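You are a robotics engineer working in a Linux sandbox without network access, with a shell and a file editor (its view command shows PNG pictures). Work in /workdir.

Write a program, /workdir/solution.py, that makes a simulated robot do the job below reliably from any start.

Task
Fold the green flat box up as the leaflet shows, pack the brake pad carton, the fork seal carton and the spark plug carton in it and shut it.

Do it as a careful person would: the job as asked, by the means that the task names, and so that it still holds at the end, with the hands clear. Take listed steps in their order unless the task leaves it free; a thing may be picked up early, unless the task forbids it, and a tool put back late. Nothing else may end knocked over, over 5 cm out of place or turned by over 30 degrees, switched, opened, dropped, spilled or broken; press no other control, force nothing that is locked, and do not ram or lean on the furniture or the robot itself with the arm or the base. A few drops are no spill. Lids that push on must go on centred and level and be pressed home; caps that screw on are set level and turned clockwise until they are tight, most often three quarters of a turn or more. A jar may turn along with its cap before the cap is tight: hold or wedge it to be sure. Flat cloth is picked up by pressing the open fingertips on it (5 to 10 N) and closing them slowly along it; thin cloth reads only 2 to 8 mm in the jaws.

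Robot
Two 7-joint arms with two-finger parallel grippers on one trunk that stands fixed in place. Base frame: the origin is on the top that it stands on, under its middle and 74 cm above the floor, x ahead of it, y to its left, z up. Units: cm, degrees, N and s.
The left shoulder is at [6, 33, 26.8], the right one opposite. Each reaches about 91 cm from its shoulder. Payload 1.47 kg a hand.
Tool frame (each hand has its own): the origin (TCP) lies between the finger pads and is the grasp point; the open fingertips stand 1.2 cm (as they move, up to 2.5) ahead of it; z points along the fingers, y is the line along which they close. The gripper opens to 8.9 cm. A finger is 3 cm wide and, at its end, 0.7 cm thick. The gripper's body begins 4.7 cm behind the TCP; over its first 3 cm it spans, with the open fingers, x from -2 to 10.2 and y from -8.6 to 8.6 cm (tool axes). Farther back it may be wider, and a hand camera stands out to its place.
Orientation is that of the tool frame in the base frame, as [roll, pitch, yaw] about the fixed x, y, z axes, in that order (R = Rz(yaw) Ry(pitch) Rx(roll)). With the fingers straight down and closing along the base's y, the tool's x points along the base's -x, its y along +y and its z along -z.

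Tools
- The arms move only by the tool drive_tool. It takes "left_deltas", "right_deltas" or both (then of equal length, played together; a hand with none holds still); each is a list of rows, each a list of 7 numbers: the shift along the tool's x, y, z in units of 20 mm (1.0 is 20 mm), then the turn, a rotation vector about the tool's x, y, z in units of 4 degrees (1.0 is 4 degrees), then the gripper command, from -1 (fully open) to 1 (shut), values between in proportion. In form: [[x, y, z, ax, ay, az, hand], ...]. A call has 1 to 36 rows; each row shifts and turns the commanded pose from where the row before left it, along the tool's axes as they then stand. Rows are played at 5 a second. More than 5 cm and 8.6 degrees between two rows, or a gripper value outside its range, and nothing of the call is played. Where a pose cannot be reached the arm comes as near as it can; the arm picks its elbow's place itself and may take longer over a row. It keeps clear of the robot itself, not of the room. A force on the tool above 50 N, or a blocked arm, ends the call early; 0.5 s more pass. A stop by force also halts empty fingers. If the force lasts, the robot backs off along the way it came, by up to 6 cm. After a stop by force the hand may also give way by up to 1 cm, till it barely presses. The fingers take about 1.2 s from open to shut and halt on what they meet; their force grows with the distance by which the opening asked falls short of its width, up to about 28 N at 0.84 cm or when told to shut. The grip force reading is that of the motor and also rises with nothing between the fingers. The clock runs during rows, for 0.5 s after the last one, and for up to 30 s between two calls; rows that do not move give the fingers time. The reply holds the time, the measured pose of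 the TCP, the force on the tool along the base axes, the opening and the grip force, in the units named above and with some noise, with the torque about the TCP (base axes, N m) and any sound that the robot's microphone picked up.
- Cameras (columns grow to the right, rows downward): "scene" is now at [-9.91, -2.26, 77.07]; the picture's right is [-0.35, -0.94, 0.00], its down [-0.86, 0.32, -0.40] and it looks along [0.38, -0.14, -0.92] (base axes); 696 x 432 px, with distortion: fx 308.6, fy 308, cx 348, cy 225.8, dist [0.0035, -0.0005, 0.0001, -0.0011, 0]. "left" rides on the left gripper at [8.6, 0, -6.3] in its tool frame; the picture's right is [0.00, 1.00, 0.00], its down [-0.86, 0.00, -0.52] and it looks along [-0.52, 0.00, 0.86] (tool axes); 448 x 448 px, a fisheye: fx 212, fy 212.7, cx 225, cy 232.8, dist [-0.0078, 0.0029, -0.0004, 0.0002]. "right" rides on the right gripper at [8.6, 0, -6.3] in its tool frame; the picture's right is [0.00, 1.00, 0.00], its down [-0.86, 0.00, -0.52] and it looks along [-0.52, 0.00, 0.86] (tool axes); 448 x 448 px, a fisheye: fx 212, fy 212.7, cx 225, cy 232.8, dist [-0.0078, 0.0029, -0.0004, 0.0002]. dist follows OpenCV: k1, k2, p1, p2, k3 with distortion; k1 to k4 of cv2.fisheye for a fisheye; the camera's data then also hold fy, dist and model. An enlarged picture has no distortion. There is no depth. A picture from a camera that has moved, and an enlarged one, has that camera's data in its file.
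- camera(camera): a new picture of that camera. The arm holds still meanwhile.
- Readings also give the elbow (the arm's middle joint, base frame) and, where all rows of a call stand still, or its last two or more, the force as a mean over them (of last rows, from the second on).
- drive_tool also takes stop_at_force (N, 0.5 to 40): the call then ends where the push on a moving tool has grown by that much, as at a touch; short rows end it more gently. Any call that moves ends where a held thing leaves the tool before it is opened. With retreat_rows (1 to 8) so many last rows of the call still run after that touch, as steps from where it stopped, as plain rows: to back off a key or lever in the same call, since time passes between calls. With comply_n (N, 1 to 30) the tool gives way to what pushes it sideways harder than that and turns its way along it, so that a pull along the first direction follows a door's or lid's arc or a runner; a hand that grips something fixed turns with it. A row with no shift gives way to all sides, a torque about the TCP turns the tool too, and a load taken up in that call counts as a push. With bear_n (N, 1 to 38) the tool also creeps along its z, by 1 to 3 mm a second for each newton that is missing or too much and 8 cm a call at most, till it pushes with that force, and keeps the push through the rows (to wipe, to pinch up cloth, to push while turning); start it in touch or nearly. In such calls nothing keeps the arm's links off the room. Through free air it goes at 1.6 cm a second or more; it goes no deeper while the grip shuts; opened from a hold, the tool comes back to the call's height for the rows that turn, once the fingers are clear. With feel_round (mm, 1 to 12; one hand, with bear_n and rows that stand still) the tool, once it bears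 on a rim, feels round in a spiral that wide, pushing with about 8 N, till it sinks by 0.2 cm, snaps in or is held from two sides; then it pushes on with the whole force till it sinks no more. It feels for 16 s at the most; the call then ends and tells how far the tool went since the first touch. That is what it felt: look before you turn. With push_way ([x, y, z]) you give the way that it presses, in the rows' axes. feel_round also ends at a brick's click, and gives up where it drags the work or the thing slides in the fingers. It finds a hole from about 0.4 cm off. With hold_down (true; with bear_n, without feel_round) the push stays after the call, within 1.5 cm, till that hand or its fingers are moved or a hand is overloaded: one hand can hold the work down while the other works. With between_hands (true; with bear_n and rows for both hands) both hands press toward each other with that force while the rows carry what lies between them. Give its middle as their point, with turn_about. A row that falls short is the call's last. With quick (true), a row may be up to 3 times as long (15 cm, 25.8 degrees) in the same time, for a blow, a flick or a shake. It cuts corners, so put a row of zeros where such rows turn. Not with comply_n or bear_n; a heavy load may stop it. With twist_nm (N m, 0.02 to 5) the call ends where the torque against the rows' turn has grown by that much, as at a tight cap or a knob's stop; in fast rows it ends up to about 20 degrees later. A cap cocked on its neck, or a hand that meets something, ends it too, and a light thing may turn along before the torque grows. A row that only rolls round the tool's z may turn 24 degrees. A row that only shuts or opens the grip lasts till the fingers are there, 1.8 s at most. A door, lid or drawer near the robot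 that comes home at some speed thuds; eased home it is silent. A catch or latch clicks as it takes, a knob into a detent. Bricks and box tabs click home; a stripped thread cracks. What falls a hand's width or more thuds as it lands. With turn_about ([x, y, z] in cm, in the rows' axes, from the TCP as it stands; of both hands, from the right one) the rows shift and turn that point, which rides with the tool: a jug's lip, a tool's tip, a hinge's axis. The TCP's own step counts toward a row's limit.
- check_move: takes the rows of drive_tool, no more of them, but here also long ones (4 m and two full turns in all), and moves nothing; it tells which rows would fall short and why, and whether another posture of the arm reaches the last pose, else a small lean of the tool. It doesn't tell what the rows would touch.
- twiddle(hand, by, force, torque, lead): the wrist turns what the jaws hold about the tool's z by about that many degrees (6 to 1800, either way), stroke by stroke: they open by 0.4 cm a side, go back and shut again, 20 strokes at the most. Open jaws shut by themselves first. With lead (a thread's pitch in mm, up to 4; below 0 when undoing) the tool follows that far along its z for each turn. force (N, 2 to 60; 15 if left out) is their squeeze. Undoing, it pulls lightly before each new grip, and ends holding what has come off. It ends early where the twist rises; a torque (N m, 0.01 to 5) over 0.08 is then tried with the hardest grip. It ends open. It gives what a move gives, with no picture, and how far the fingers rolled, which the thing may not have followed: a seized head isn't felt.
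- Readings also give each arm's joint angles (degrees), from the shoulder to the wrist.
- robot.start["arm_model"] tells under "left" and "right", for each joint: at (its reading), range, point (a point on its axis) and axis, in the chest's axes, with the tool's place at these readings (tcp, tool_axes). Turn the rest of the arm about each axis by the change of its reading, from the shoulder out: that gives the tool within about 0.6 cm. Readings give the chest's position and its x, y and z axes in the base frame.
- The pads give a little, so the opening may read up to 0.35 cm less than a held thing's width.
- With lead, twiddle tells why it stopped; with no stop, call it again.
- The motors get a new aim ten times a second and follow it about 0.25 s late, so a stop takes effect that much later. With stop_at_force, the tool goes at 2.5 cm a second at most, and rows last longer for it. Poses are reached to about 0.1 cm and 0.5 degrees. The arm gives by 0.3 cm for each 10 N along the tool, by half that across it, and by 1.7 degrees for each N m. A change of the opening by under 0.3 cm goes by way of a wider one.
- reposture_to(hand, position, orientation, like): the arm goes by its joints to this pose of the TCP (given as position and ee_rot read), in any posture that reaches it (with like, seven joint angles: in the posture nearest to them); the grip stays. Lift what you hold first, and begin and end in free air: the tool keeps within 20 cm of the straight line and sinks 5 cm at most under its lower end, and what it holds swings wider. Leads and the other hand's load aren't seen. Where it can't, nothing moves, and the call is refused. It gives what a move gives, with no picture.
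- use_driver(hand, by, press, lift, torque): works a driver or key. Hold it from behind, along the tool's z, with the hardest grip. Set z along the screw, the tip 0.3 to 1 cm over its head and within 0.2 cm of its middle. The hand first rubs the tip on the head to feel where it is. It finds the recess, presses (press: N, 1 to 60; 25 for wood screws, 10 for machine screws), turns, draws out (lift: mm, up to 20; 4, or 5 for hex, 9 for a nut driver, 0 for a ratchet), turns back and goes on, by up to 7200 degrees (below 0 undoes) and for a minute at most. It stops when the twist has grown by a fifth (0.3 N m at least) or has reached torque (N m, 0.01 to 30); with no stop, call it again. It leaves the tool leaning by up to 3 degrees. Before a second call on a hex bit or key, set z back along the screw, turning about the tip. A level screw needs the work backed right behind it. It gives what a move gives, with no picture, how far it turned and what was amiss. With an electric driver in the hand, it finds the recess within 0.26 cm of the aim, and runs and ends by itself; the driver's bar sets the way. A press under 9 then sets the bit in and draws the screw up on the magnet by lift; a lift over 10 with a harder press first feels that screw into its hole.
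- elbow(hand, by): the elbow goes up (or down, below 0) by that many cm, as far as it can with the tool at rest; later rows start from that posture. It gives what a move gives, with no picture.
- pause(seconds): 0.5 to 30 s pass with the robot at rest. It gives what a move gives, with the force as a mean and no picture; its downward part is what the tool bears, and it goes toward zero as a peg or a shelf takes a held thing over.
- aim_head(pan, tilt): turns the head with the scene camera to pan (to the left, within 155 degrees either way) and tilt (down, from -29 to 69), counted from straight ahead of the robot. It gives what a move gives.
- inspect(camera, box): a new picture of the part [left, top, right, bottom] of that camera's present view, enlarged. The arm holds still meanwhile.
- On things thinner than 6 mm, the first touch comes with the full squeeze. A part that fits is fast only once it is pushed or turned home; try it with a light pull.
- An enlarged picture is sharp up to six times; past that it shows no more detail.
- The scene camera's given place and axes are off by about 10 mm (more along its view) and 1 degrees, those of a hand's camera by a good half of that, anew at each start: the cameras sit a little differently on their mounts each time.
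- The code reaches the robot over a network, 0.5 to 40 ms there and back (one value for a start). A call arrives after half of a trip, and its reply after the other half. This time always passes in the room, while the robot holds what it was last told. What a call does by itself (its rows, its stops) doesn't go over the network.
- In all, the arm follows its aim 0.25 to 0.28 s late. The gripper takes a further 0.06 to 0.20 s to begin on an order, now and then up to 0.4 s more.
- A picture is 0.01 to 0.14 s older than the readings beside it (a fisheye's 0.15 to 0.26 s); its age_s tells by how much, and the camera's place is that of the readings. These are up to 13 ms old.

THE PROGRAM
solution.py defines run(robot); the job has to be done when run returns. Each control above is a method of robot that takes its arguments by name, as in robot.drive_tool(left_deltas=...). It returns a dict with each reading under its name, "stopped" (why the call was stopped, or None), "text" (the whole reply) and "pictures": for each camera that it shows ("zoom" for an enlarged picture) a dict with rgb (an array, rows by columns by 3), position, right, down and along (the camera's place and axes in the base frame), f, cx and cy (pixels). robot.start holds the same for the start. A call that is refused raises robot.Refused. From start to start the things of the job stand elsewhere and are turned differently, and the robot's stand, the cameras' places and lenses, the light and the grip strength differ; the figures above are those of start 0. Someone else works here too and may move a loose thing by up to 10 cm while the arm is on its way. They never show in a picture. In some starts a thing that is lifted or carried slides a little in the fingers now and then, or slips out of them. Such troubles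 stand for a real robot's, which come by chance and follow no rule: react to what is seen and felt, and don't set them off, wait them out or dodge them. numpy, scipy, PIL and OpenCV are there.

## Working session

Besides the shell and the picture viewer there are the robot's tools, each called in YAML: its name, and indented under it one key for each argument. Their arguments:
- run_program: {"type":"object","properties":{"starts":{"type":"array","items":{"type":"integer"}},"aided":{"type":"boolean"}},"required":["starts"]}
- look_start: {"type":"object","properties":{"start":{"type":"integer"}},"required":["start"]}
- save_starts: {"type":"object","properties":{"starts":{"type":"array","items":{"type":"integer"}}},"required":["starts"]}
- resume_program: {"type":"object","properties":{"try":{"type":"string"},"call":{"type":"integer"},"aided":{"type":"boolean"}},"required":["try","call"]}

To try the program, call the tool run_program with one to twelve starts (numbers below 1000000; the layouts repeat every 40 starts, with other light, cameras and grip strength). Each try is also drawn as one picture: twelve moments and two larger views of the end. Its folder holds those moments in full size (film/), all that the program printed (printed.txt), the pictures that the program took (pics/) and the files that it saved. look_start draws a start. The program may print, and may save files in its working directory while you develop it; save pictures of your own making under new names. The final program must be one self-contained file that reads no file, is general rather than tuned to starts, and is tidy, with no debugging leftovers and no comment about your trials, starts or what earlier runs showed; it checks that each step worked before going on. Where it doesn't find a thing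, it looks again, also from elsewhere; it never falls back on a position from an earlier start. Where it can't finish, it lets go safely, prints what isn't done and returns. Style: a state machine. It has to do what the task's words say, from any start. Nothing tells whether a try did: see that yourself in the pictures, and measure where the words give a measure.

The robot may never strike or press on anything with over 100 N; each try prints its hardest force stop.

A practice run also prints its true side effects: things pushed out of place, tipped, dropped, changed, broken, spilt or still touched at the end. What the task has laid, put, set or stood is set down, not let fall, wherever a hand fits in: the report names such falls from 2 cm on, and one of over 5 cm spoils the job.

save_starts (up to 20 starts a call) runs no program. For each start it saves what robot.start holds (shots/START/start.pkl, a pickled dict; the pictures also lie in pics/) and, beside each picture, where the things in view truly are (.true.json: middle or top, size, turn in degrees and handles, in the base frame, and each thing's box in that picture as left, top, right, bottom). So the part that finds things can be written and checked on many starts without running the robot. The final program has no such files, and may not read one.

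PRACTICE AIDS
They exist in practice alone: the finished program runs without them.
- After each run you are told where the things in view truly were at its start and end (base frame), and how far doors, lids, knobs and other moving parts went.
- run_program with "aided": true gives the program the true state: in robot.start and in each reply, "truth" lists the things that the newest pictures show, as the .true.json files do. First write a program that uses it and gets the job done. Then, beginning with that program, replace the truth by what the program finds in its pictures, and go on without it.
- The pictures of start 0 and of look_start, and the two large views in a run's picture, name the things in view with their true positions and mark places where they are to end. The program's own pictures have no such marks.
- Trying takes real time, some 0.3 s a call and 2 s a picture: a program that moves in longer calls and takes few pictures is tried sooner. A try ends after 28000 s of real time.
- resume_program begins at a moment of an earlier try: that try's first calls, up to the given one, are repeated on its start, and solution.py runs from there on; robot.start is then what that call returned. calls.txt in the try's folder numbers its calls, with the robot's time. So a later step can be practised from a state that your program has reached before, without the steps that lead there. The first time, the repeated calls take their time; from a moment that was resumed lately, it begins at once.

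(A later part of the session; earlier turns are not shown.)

View /workdir/view/a.png

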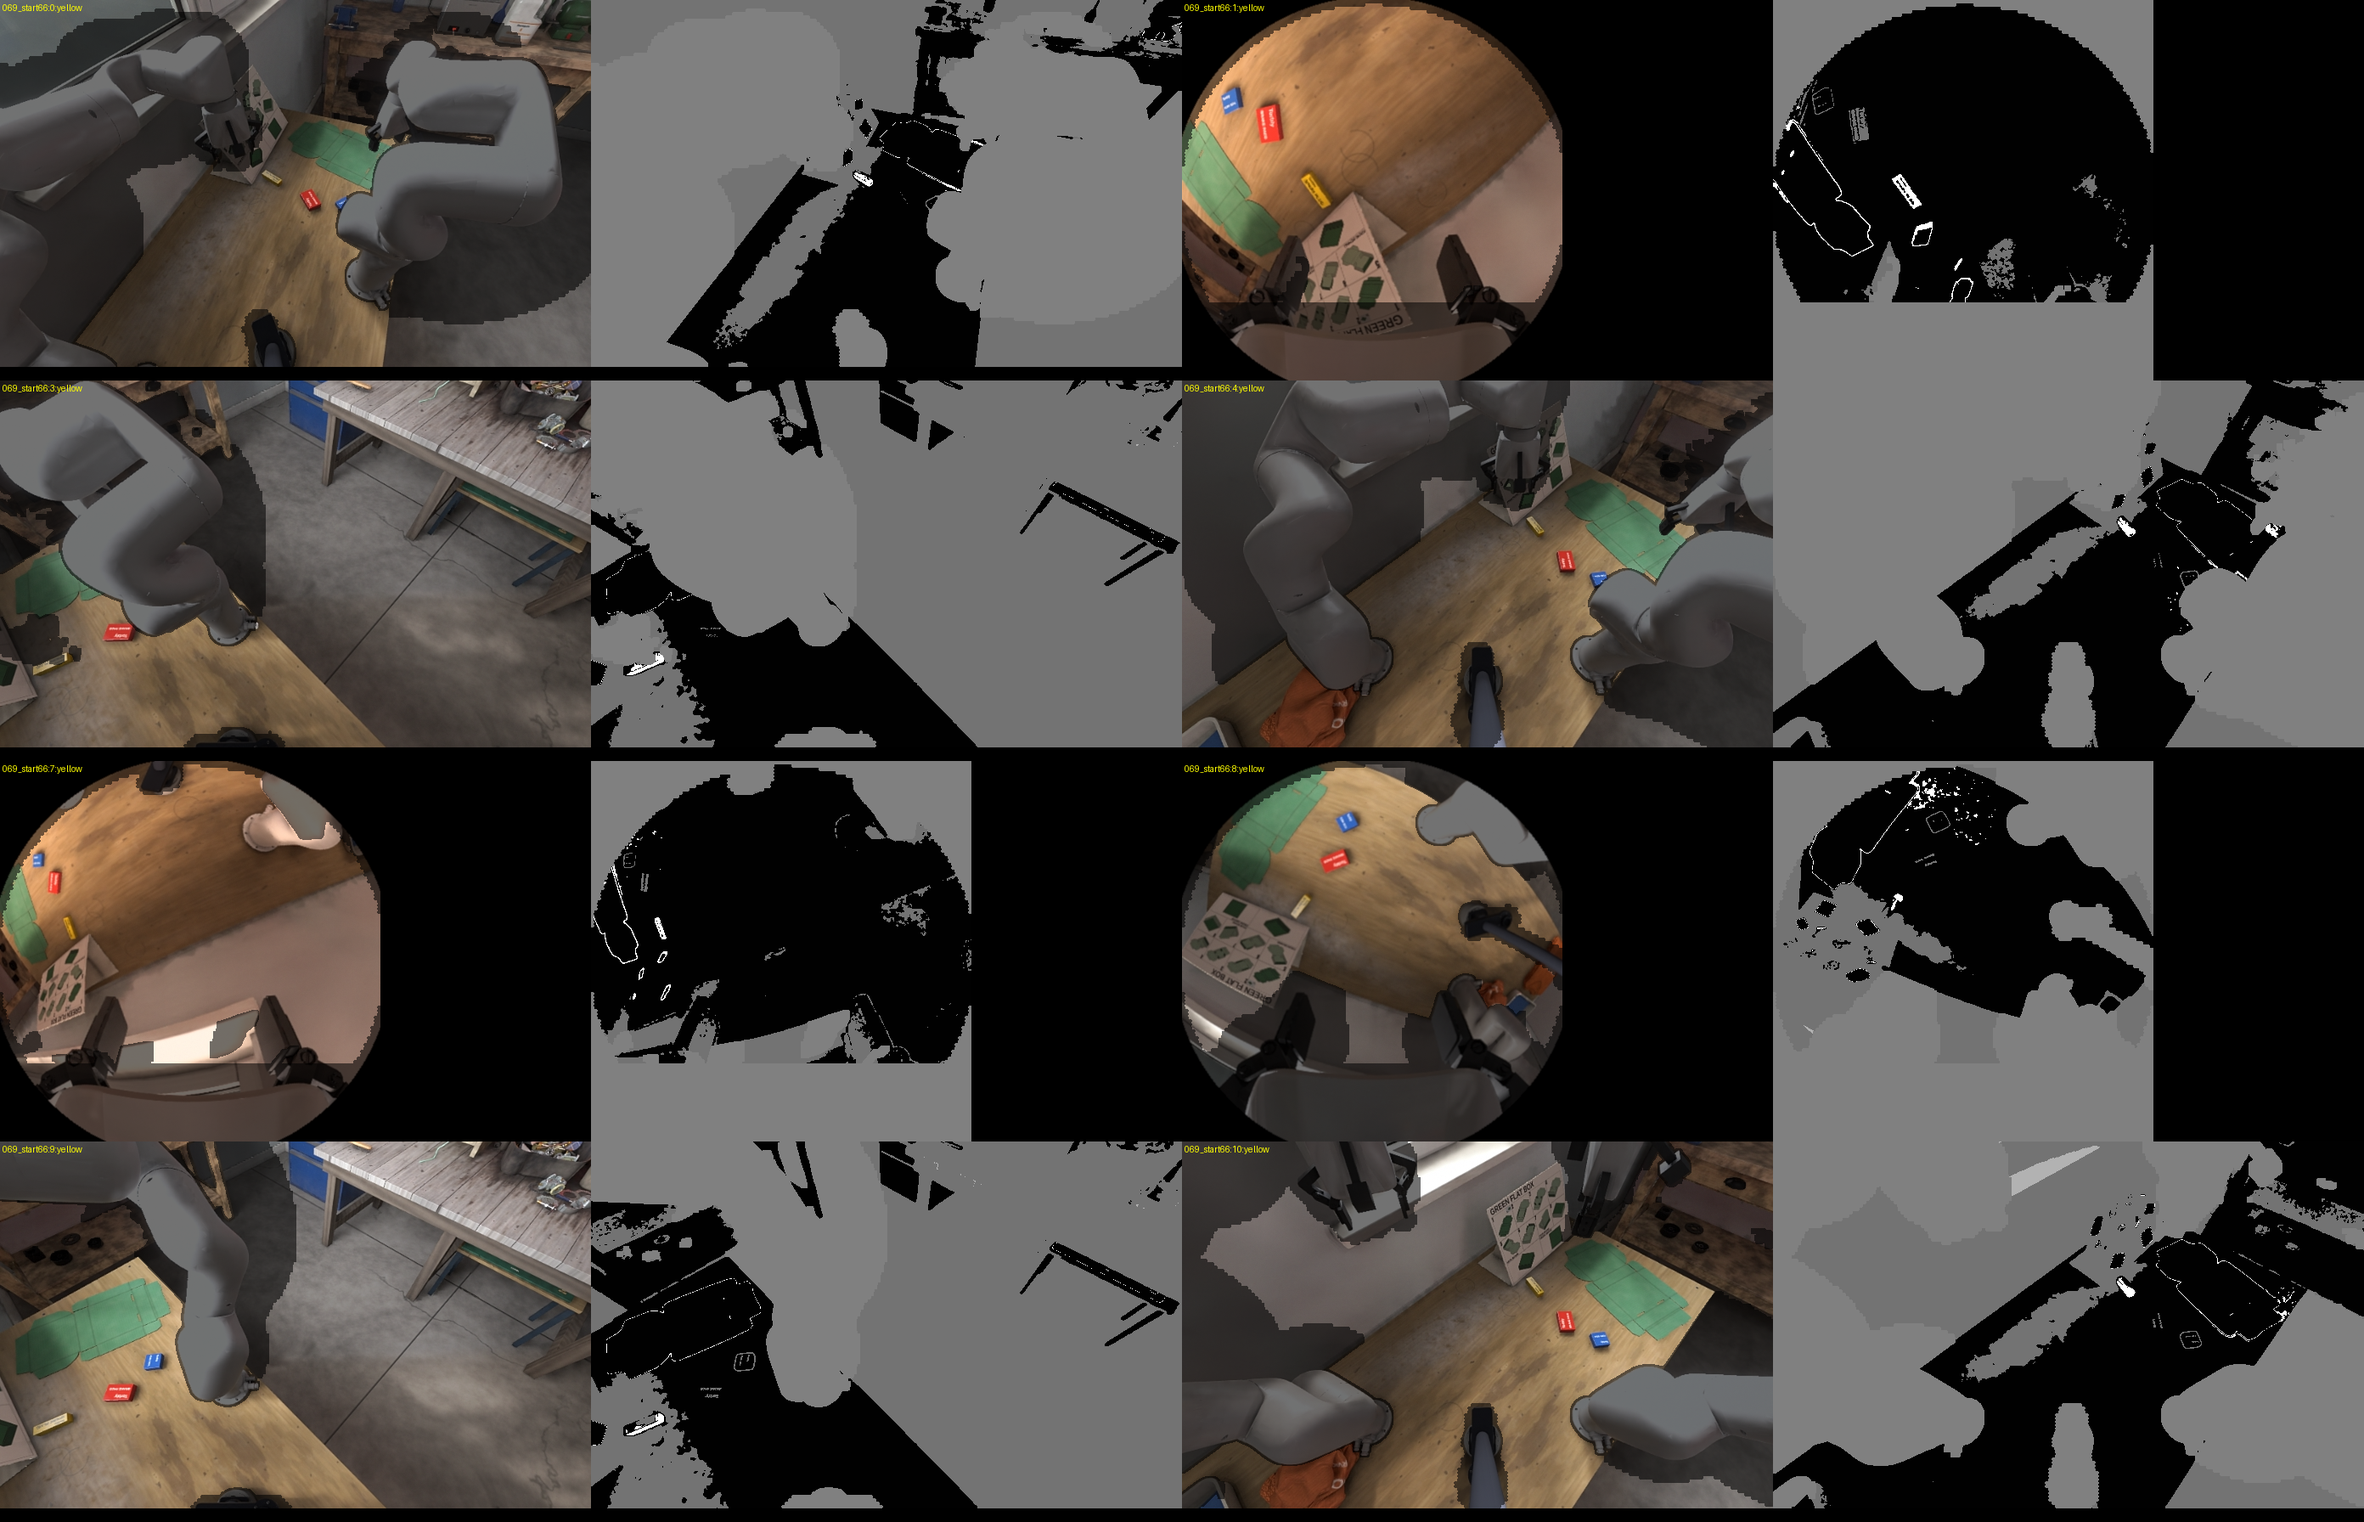

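```bash
cd /workdir; ls; wc -l src/*; cat src/g_job.py
```

```text
__pycache__
dev
old
pics
runs
shots
solution.py
src
start0
view
   107 src/a_head.py
   132 src/b_arm.py
   230 src/c_body.py
   434 src/d_vision.py
   526 src/e_steps.py
   188 src/f_plan.py
   570 src/g_job.py
  2187 total
# ---------------------------------------------------------------- the job

LEANS = 0, 22, 40   # of a hand that holds a carton; the last one does not fit into the box


@dataclass(eq=False)
class Carton:
    name: str
    colour: str
    size: tuple             # length, width and height
    berth: tuple            # where it goes on the box's floor, lengthwise along X
    place: np.ndarray = None
    boxed: bool = False     # it lies on the box's floor
    packed: bool = False

    @property
    def symmetry(self):
        return 90 if self.size[0] == self.size[1] else 180

    def grasp(self, level, lean):
        """The pose that holds the carton across its width, in its own frame."""
        return fingers_at(vec(0, 0, level + 0.45 + 1.5 * sin(lean)), attitude(0, lean, 180), self.size[1])

    def outline(self):
        length, width, _ = self.size
        return to_base(self.place, mirrored([(length / 2, -width / 2), (length / 2, width / 2)], 0))


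@dataclass
class Carriage:
    """How a carton is taken to a goal: the grasp, and the arm's postures above and at the start and the end."""
    hand: str
    lean: float
    turned: float           # the grasp's yaw on the carton
    start: np.ndarray
    goal: np.ndarray
    end: np.ndarray
    level: float            # of what it is set down on


class Job:
    """A state machine: each state is a method that gives the next one."""
    patience = 14   # so many things may go wrong

    def __init__(self, robot):
        self.body = Body(robot)
        self.eyes = Eyes(self.body)
        self.card = self.eyes.card
        self.cartons = [Carton('fork seal carton', 'blue', (5., 5., 2.), (-4.7, 2.)),
                        Carton('spark plug carton', 'yellow', (8.8, 2.5, 2.3), (3.2, 3.8)),
                        Carton('brake pad carton', 'red', (7.8, 5., 2.2), (2.7, -2.1))]
        self.chart = self.agenda = self.stance = None
        self.done, self.failed, self.rounds = [], [], 0
        self.begun = None           # the step that has been tried but not seen to be done
        self.held = None            # the hand that holds the card down, and where
        self.load = None            # the carton in a hand, and its carriage
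        self.slack = np.zeros(3)    # by how much the working hand falls short

    @property
    def place(self):
        return self.card.place

    @property
    def step(self):
        return self.agenda[0][0] if self.agenda else None

    def run(self):
        state = self.survey
        while state:
            try:
                state = state()
            except (Trouble, self.body.robot.Refused) as trouble:
                print(f'{state.__name__}: {trouble}')
                self.failed.append(self.step)
                if state == self.finish:
                    return
                state = self.recover if self.chart and len(self.failed) <= self.patience else self.finish

    # ------------------------------------------------------------ states

    def survey(self):
        """Find the card, the table and the cartons, and chart where the steps can be done."""
        body, found = self.body, False
        for again, views in enumerate(self.lookouts()):
            found = self.eyes.find_card(views, anywhere=True) or found
            body.room = body.room or find_room(views, [arm.foot for arm in body.arms.values()], self.card)
            if found and all([carton.place is not None or self.find(carton, views, again) for carton in self.cartons]):
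                self.chart = Chart(body, self.place)
                return self.plan
        raise Trouble('the box and the three cartons are not all to be seen')

    def plan(self):
        """Choose the next step and its place, and see what has to happen before it."""
        self.rounds += 1
        if len(self.done) == len(STEPS) or self.rounds > 100:
            return self.finish
        self.agenda = self.chart.plan(self.done, self.place)
        step, way = self.agenda[0]
        if self.in_the_way():
            return self.clear_way
        if len(way) == 1 and self.choose(step).room > -0.5:
            return self.calibrate if 'left' in self.eyes.doubts else self.fold if step.result else self.pack
        if len(way) == 1 and norm(way[0, :2] - self.place[:2]) < 1 and abs(wrap(way[0, 2] - self.place[2])) < 3:
            self.chart.shun(step, way[0])
            return self.plan
        return self.slide

    def clear_way(self):
        """Set a carton aside that lies where the card is going to be."""
        self.let_go()
        self.park(self.in_the_way()[0])
        return self.plan

    def slide(self):
        """Slide the card to where the next step is done: under shut fingers while flat, later by a side."""
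        self.let_go()
        step, corners = self.agenda[0]
        body = self.body
        if not self.done:
            corners = np.c_[corners[:, :2], np.full(len(corners), self.place[2])]
        outline = outline_before(step)
        hand, grip, postures, count = self.best_grip(straightened(body.room, outline, [self.place, *corners]))
        body.enter(hand, postures)
        if self.moved([hand]):
            return self.plan
        way = straightened(body.room, outline, [self.place, *corners])[:count]
        poses = [placed(place, grip) for place in way]
        if self.done:
            body.move(hand, [(poses[0][0] + UP * 4, poses[0][1], 3.5)])
            body.move(hand, [(*poses[0][:2], 3.5)], 0.5, stop_at_force=8)
            body.move(hand, [poses[0]])
            body.move(hand, poses, 2)
            self.card.place = way[-1]
        else:
            self.drag(hand, poses[0], way)
        self.let_go()
        self.moved([hand])
        return self.plan

    def calibrate(self):
        """Look at the card from all round, to learn how the cameras sit on the hands."""
        views = []
        for hand in HANDS:
            spins = sorted((-110, 0, 110), reverse=self.body.joints(hand)[6] > 0)
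            for spin, spot in zip(spins, ((-7, 0, 0), (0, 17, 0), (7, 0, 0))):
                if self.hover(hand, to_base(self.place, vec(*spot)), spin):
                    views += self.eyes.views([hand])
        if len(views) < 2 or self.eyes.fit_card(views, self.place, self.card.angles, rough=True) < 0.7:
            raise Trouble('the pictures of the card do not agree')
        for hand in HANDS:
            del self.eyes.doubts[hand]
        return self.plan

    def fold(self):
        """Do the next step of the leaflet."""
        step = self.step
        if not self.stay_for(step):
            self.let_go()
            self.stance = stance = self.choose(step)
            holder = OTHER[stance.worker]
            self.body.travel({holder: stance.hold_posture, stance.worker: stance.posture})
            if self.moved(HANDS):
                return self.plan
            if step.needs_hold(self.card.angles):
                pose = fingers_at(to_base(self.place, step.hold), stance.hold)
                self.bear_on(holder, pose, step.weight, step.bracing(self.place))
                self.held = holder, step.hold
        if self.moved(HANDS):
            self.let_go()
            return self.plan
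        self.begun, self.slack = step, np.zeros(3)
        step.perform(self)
        return self.check

    def check(self):
        """Measure the folds that the step has left, from elsewhere if they are hard to see."""
        step = self.step
        self.card.angles.update(step.result)
        if step.enough:
            for views in self.looks():
                if self.measure(views):
                    break
            progress = step.progress(self.card.angles)
            if progress < step.enough - 4 * min(self.failed.count(step), 2):
                raise Trouble(f'the {step.name} is folded by only {progress:.0f} degrees')
        self.done.append(step)
        self.begun = None
        return self.plan

    def pack(self):
        """Lay the next carton in the box, or first put it where the other arm can get it."""
        self.let_go()
        for carton in self.cartons:
            if not carton.packed:
                carriage = self.carriage(carton, self.berths(carton, self.place), 0, CARD)
                if carriage:
                    self.transfer(carton, carriage)
                else:
                    self.park(carton)
                return self.plan
        self.done.append(self.step)
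        return self.plan

    def recover(self):
        """Let go, and find out how things stand."""
        self.let_go()
        if self.step and self.failed.count(self.step) > 1 and self.step.needs_hold(self.card.angles):
            self.chart.shun(self.step, self.agenda[0][1][-1])
        found, missing = False, [carton for carton in self.cartons if not carton.packed]
        for again, views in enumerate(self.lookouts()):
            found = self.measure(views, anywhere=True) or found
            missing = [carton for carton in missing if not self.find(carton, views, again)]
            if found and not missing:
                break
        return self.plan

    def finish(self):
        """Tell what is left undone, and take the hands away."""
        for step in STEPS:
            if step not in self.done:
                print('not done:', step.name)
        self.let_go()
        if self.body.room:
            self.body.travel({hand: self.body.aside(hand, self.body.joints(OTHER[hand])[None])[0] for hand in HANDS})
        return None

    # ------------------------------------------------------------ looking

    def lookouts(self):
        """Views of the whole table: with the arms where they are, and then drawn back to different sides."""
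        body = self.body
        yield self.eyes.panorama()
        for share in (0.8, 0.15, 0.5):
            try:
                body.travel({hand: body.refuges(hand)[int(share * len(body.refuges(hand)))] for hand in HANDS})
            except Trouble:
                continue
            yield self.eyes.panorama()

    def looks(self):
        """Views of the card: with the hands where they are, and then from above it."""
        yield self.eyes.views(HANDS)
        yield self.eyes.overview()
        self.let_go()
        for spin, hand in itertools.product((0, 110, -110), HANDS):
            if self.hover(hand, to_base(self.place, vec(0, 5, 0)), spin):
                yield self.eyes.views([hand])

    def moved(self, hands):
        """Look at the card; tells if it is not where it was thought to be."""
        known = self.place
        if not (self.eyes.find_card(self.eyes.views(hands)) or self.eyes.find_card(self.eyes.overview())):
            raise Trouble('the box is not where it was')
        return norm(self.place[:2] - known[:2]) > 2 or abs(wrap(self.place[2] - known[2])) > 5

    def measure(self, views, anywhere=False):
        """Find the card and the folds of the step that is begun; tells if the views show both."""
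        clear = self.eyes.find_card(views, anywhere)
        if self.begun:
            gauged = self.card.gauge(views, self.begun.shapes())
            clear = self.eyes.find_card(views, anywhere) and gauged
        self.body.level = max(5.5, np.concatenate(self.card.solids())[:, 2].max() + 0.3)
        return clear

    def find(self, carton, views, again):
        """Search for a carton where it was, round the box, and anywhere; tells if it was found."""
        needed = (0.6, 0.52, 0.42, 0.2)[again]
        areas = [(carton.place, 14, needed - 0.05), (self.place, 55, needed), (vec(25, 0), 90, needed + 0.2)]
        return any(self.spot(carton, views, *area) for area in areas if area[0] is not None)

    def spot(self, carton, views, centre, reach, needed):
        """Search for a carton round a centre, and note its place if it shows surely enough; tells if it did."""
        place, sureness = find_carton(views, carton, centre, reach, CARD * carton.boxed)
        if carton.place is not None and norm((place - carton.place)[:2]) < 1.5:
            needed /= 3
        middle = vec(*place[:2], 1)
        if sureness <= needed or min(self.body.room.inside(middle), self.body.room.distance(middle)) < -3:
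            return False
        if carton.place is not None:
            place[2] -= carton.symmetry * round((place[2] - carton.place[2]) / carton.symmetry)
        carton.place = place
        carton.boxed = (np.abs(from_base(self.place, middle)[:2]) < [SIDE_X, WALL_Y]).all()
        return True

    def hover(self, hand, target, spin):
        """Bring a hand's camera over a point, with the last joint at an angle; tells if there was a way."""
        body, arm = self.body, self.body.arms[hand]
        swings, shares = np.array(list(itertools.product((0, 12, -12, 25, -25), (0, 0.1, 0.2, 0.3, 0.4, -0.2)))).T
        spots = arm.foot + spun((target - arm.foot) * (1 - shares[:, None]), swings) + 21 * UP
        (postures,), slack = arm.follow([(spots, attitude(azimuth(spots - arm.foot)))])
        postures[:, 6] = spin
        fit = np.minimum(slack, body.room.clearance(body.balls(hand, postures), body.level)) > 2
        for posture in postures[fit][norm(spots[fit] - target).argsort()][:9:4]:
            try:
                body.enter(hand, posture[None])
                return True
            except Trouble:
                continue
        return False

    # ------------------------------------------------------------ hands on the card

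    def choose(self, step):
        return stances(self.body, step, self.place[None], SWIVELS)[0]

    def stay_for(self, step):
        """Bring the working hand to the next step while the other keeps its hold, if there is room for that."""
        if not self.held or norm(self.held[1] - step.hold) > 5.1:
            return False
        body, holder = self.body, self.held[0]
        worker, best = OTHER[holder], Stance()
        for variant, swivel in itertools.product(step.variants, SWIVELS):
            keys = [placed(self.place, pose) for pose in step.keys(variant)]
            room, postures, balls = reach(body, worker, keys, swivel)
            room = min(room, gap_between(balls, body.balls(holder, body.joints(holder))).min() + 1)
            if room > best.room:
                best = Stance(room, worker, variant, postures[0])
        route = best.room > 2 and body.route(worker, body.joints(worker), best.posture, body.joints(holder))
        if not route:
            return False
        for posture in route:
            body.swing(worker, posture)
        self.stance = best
        return self.weigh(holder, step.weight, step.bracing(self.place))

    def steady(self, step):
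        """Within a step: renew the hold, and see where the card has got to."""
        if not self.weigh(self.held[0], step.weight, step.bracing(self.place)):
            raise Trouble('the hold on the card is lost')
        self.measure(self.eyes.views(HANDS))

    def bear_on(self, hand, pose, force, brace=(0, 0)):
        """Set shut fingers on the card and press it on the table, pushing aside with no more than the brace."""
        position, rotation, _ = pose
        position = position + UP * (np.abs(rotation[2, :2]) @ [1.5, TIP])
        self.body.move(hand, [(position + UP * CLEAR, rotation, 0.), (position + UP * 6, None, None)])
        self.body.move(hand, [(position + UP * 0.6, None, None)], 0.5, stop_at_force=8)
        self.body.shift(hand, self.body.lag(hand) - 1.1 * UP, 0.2)
        if not self.weigh(hand, force, brace):
            raise Trouble('the card is not where it was seen')

    def drag(self, hand, pose, way):
        """Take the flat card along a way under shut fingers; it lags a little behind them."""
        body = self.body
        self.bear_on(hand, pose, 11)
        start = body.pose(hand)[0]
        for leg in np.array_split(np.diff(way, axis=0), len(way) // 8 + 1):
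            if body.touch(hand, leg.sum(0) * [1.1, 1.1, 0], 30, 0.5):
                break
            body.press(hand, [(-UP, 11)])
        self.card.place = self.place + (body.pose(hand)[0] - start) * [0.85, 0.85, 0]

    def weigh(self, hand, force, brace=(0, 0)):
        """Press down with a force and aside with the brace; tells if the hand is borne."""
        self.body.press(hand, [(-UP, force), (heading(0.), brace[0]), (heading(90.), brace[1])], (2, 0.5, 0.5))
        return self.body.force(hand)[2] > 0.7 * force

    def let_go(self):
        """Put down what is carried, and lift both hands off the card, the holding one last."""
        body = self.body
        if self.load:
            try:
                self.deliver()
            except Trouble:
                if self.load:
                    self.set_down()
        for hand in sorted(HANDS, key=lambda hand: bool(self.held) and hand == self.held[0]):
            if body.opening(hand) > body.width[hand] + 0.15:
                body.move(hand, [(None, None, min(OPEN, body.opening(hand) + 3))])
            body.rise(hand)
        self.held = None

    def approach(self, poses, step=2.):
        """Bring the working hand through free air, and note by how much it falls short there."""
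        self.work(poses, step)
        self.slack = self.body.lag(self.stance.worker)

    def work(self, poses, step=1., **options):
        """Move the working hand through poses of the box frame."""
        poses = [placed(self.place, pose) for pose in poses]
        poses = [(position + self.slack, *rest) for position, *rest in poses]
        self.body.move(self.stance.worker, poses, step, **options)

    def tip(self):
        """The middle between the working hand's fingertips, in the box frame."""
        hand = self.stance.worker
        position, rotation = self.body.pose(hand)
        return from_base(self.place, position + rotation[:, 2] * finger_length(self.body.opening(hand)))

    def grips(self, hand, place):
        """Poses in the box frame by which the card can be slid: astride a raised side, or on it while it is flat."""
        sides = [np.sign(step.crease[0]) for step in STAGES[0][1] if step in self.done]
        if sides:
            return [fingers_at(vec(side * (SIDE_X + 0.2), y, 2.6), attitude(towards, lean, 180))
                    for side in sides for y in (3, -3) for towards in (90, -90) for lean in (0, 25)]
        inward = azimuth(self.body.arms[hand].foot - place * [1, 1, 0]) - place[2]
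        return [fingers_at(vec(*spot, CARD), attitude(inward, lean, camera)) for lean in (0, 25)
                for camera in (180, 90, -90) for spot in ((0, 6), (0, -3), (0, 16), (6, 4), (-6, 4))]

    def best_grip(self, way):
        """The hand, grip and postures that take the card farthest along a way, and how far that is."""
        best, merit = None, (1, np.inf)
        for hand, arm in self.body.arms.items():
            for grip in self.grips(hand, way[0]):
                above = placed(way[0], (grip[0] + UP * CLEAR, *grip[1:]))
                posture, postures, rooms = arm.guess(*above[:2]), [], []
                for pose in [above] + [placed(place, grip) for place in way[::2]]:
                    (posture,), slack = arm.follow([pose], q=posture)
                    postures.append(posture)
                    rooms.append(min(slack, self.body.room.clearance(arm.balls(posture))))
                    if rooms[-1] < 0.5:
                        break
                count = len(way) if rooms[-1] >= 0.5 else 2 * len(rooms) - 5
                effort = abs(postures[0][6] - self.body.joints(hand)[6]) / 200
                effort += 0 if self.done else norm(grip[0][:2] - [0, 6]) / 5
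                if (count, min(*rooms, AMPLE) - effort) > merit:
                    merit = count, min(*rooms, AMPLE) - effort
                    best = hand, grip, np.array(postures), count + 4 * (count == len(way))
        if best is None:
            raise Trouble('no arm can slide the box on')
        return best

    # ------------------------------------------------------------ cartons

    def swept(self):
        """Points of the table that the card, or a hand beside it, is going to pass over."""
        points, place = [], self.place
        for step, corners in self.agenda:
            outline = outline_before(step)
            way = straightened(self.body.room, outline, [place, *corners])
            points.append(to_base(way[::2, None], np.r_[outline, outline * 0.6, outline * 0.2]).reshape(-1, 3))
            hands = [position - back * rotation[:, 2] for variant in step.variants
                     for position, rotation, _ in step.keys(variant) for back in (-3, 6)]
            points.append(to_base(way[-1], np.array(hands)))
            place = corners[-1]
        return np.concatenate(points)[:, :2]

    def in_the_way(self):
        swept = self.swept()
        return [carton for carton in self.cartons
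                if not carton.packed and distances(carton.outline()[:, :2], swept).min() < 3]

    def grasp_room(self, hand, carton, places, level, lean):
        """The room that an arm has to hold a carton at places, and its postures above and at them."""
        position, rotation, width = placed(places, carton.grasp(level, lean))
        room, postures, _ = reach(self.body, hand, [(position + UP * height, rotation, width) for height in (CLEAR, 0)])
        return np.minimum(room, AMPLE) - lean / 20, postures

    def berths(self, carton, place):
        """The two ways in which a carton can lie at its berth."""
        spot = to_base(place, vec(*carton.berth, 0))
        return np.array([[*spot[:2], place[2] + flip] for flip in (0, 180)])

    def parking(self, carton):
        """Free places for a carton, and their costs: near it and in reach of an arm that can pack it, if possible.

        Places that the card is going to pass over serve only to hand the carton on to the other arm."""
        room, box = self.body.room, next(corners[-1] for step, corners in self.agenda if not step.result)
        spots = np.stack(np.meshgrid(np.arange(12, 76, 3.), np.arange(-72, 73, 3.), [0.]), -1).reshape(-1, 3)
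        others = np.array([other.place * [1, 1, 0] for other in self.cartons if other is not carton])
        free = np.min([room.inside(spots) - 5, room.distance(spots + UP) - 8, distances(spots, others).min(1) - 11,
                       distances(spots, self.card.folded(self.card.marks)).min(1) - 9.5], 0)
        aside = distances(spots[:, :2], self.swept()).min(1) - 8
        fit = (free > -1) & (distances(spots, np.array(room.feet)).min(1) < 72)
        onward = distances(spots, spots[fit & (aside > 0)]).min(1, initial=99)
        costs = norm(spots[:, :2] - carton.place[:2]) / 60 + np.clip(2 - np.minimum(free, aside), 0, 3) / 2
        costs += (aside <= 0) * (8 + onward / 5)
        chosen = np.flatnonzero(fit & ((aside > 0) | (spots % 6 == 0).all(1)))
        places = np.concatenate([spots[chosen] + [0, 0, yaw] for yaw in range(0, 360, 45)])
        later = np.full(len(places), NO_ROOM)
        for hand, lean in itertools.product(HANDS, LEANS[:2]):
            inside = self.grasp_room(hand, carton, self.berths(carton, box), CARD, lean)[0].max()
            if inside > 0:
                here = self.grasp_room(hand, carton, places, 0, lean)[0]
                later = np.maximum(later, np.minimum(inside, np.maximum(here, np.roll(here, len(places) // 2))))
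        return places, np.tile(costs[chosen], 8) + np.clip(2.5 - later, 0, 3) + 3 * (later < 0)

    def carriage(self, carton, goals, costs, level):
        """The best way to take a carton to one of the goals, or None."""
        others = np.concatenate([other.outline() for other in self.cartons if other is not carton])[:, :2]
        places = carton.place + np.outer(np.arange(0, 360, carton.symmetry), UP)
        fingers = to_base(places[:, None], np.outer([-1, 1], [0, carton.size[1] / 2 + 1.5, 0]))[..., :2]
        spare = 2 * distances(fingers, others).min((1, 2)) - 2
        best, merit = None, -np.inf
        for hand, lean in itertools.product(HANDS, LEANS[:2] if level or carton.boxed else LEANS):
            picks, starts = self.grasp_room(hand, carton, places, CARD * carton.boxed, lean)
            i = np.minimum(picks, spare).argmax()
            if picks[i] < -1:
                continue
            drops, ends = self.grasp_room(hand, carton, goals, level, lean)
            merits = np.where(drops > -0.5, (np.minimum(picks[i], spare[i]) + drops) / 2 - costs, -np.inf)
            k = merits.argmax()
            if merits[k] > merit:
                merit = merits[k]
                best = Carriage(hand, lean, places[i, 2] - carton.place[2], starts[:, i], goals[k], ends[:, k], level)
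        return best

    def park(self, carton):
        places, costs = self.parking(carton)
        carriage = len(places) and self.carriage(carton, places, costs, 0.)
        if not carriage:
            raise Trouble(f'no arm can set the {carton.name} aside')
        self.transfer(carton, carriage)

    def transfer(self, carton, carriage):
        """Pick a carton up and set it down, unless it has been moved since it was seen."""
        body, hand, width = self.body, carriage.hand, carton.size[1]
        body.enter(hand, np.r_[carriage.start, carriage.end])
        gap = 1.4 if carton.boxed else 2.8
        for height, allowed in ((3.5, 3), (0.6, 1.5)):
            known = carton.place
            if not self.spot(carton, self.eyes.views([hand]), known, 13, 0.3):
                raise Trouble(f'the {carton.name} is not where it was')
            if norm(carton.place[:2] - known[:2]) > allowed or abs(carton.place[2] - known[2]) > 20:
                return
            grasp = carton.grasp(CARD * carton.boxed, carriage.lean)
            position, rotation, _ = placed(carton.place + carriage.turned * UP, grasp)
            body.move(hand, [(position + UP * 6, rotation, width + gap)] * (height > 3))
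            body.move(hand, [(position + UP * height, rotation, None)], 0.5, stop_at_force=8)
        body.move(hand, [(position + body.lag(hand), None, width + 1.4), (None, None, 0.)], carrying=True)
        if abs(body.opening(hand) - width) > 0.7:
            raise Trouble(f'the {carton.name} is not in the fingers')
        self.load = carton, carriage
        self.deliver()

    def check_hold(self):
        carton, carriage = self.load
        self.body.call('pause', seconds=1)
        if self.body.opening(carriage.hand) < carton.size[1] - 0.7:
            self.load = None
            carton.place = np.r_[self.body.pose(carriage.hand)[0][:2], carton.place[2]]
            raise Trouble(f'the {carton.name} has slipped out')

    def deliver(self):
        """Take the carton that a hand holds to its goal, and see that it gets there."""
        (carton, carriage), body = self.load, self.body
        hand, goal, grasp = carriage.hand, carriage.goal, carton.grasp(carriage.level, carriage.lean)
        self.check_hold()
        body.rise(hand, carrying=True)
        body.travel({hand: carriage.end[0]})
        self.check_hold()
        if carriage.level:
            self.moved([hand])
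            goal = min(self.berths(carton, self.place), key=lambda berth: abs(wrap(berth[2] - goal[2])))
        position, rotation, _ = placed(goal, grasp)
        body.move(hand, [(position + UP * 7, rotation, None)], carrying=True)
        seen, sureness = find_carton(self.eyes.views([hand]), carton, goal, 3, carriage.level + 7, any_yaw=False)
        slid = (sureness > 0.3) * heading(goal[2]) * (heading(goal[2])[:2] @ (seen - goal)[:2])
        body.move(hand, [(position - slid + body.lag(hand) + UP * 5, None, None)], carrying=True)
        self.set_down()
        carton.place, carton.boxed = goal, bool(carriage.level)
        found = self.spot(carton, self.eyes.views([hand]), goal, 6, 0.3)
        if not found or norm((carton.place - goal) * [1, 1, 0.07]) > 1.8:
            raise Trouble(f'the {carton.name} does not lie where it was set down')
        carton.packed = bool(carriage.level)

    def set_down(self):
        """Lower the carton that a hand holds until it stands, and let go of it."""
        (carton, carriage), body = self.load, self.body
        hand = carriage.hand
        lowest = carton.grasp(carriage.level, carriage.lean)[0][2] - 0.3
        if not body.touch(hand, min(lowest + 1.8 - body.pose(hand)[0][2], 0) * UP, 4, 0.5):
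            body.touch(hand, -1.8 * UP, 4)
        body.move(hand, [(None, None, carton.size[1] + 0.8), (None, None, None)])
        self.load = None
        body.rise(hand)


def run(robot):
    Job(robot).run()
```

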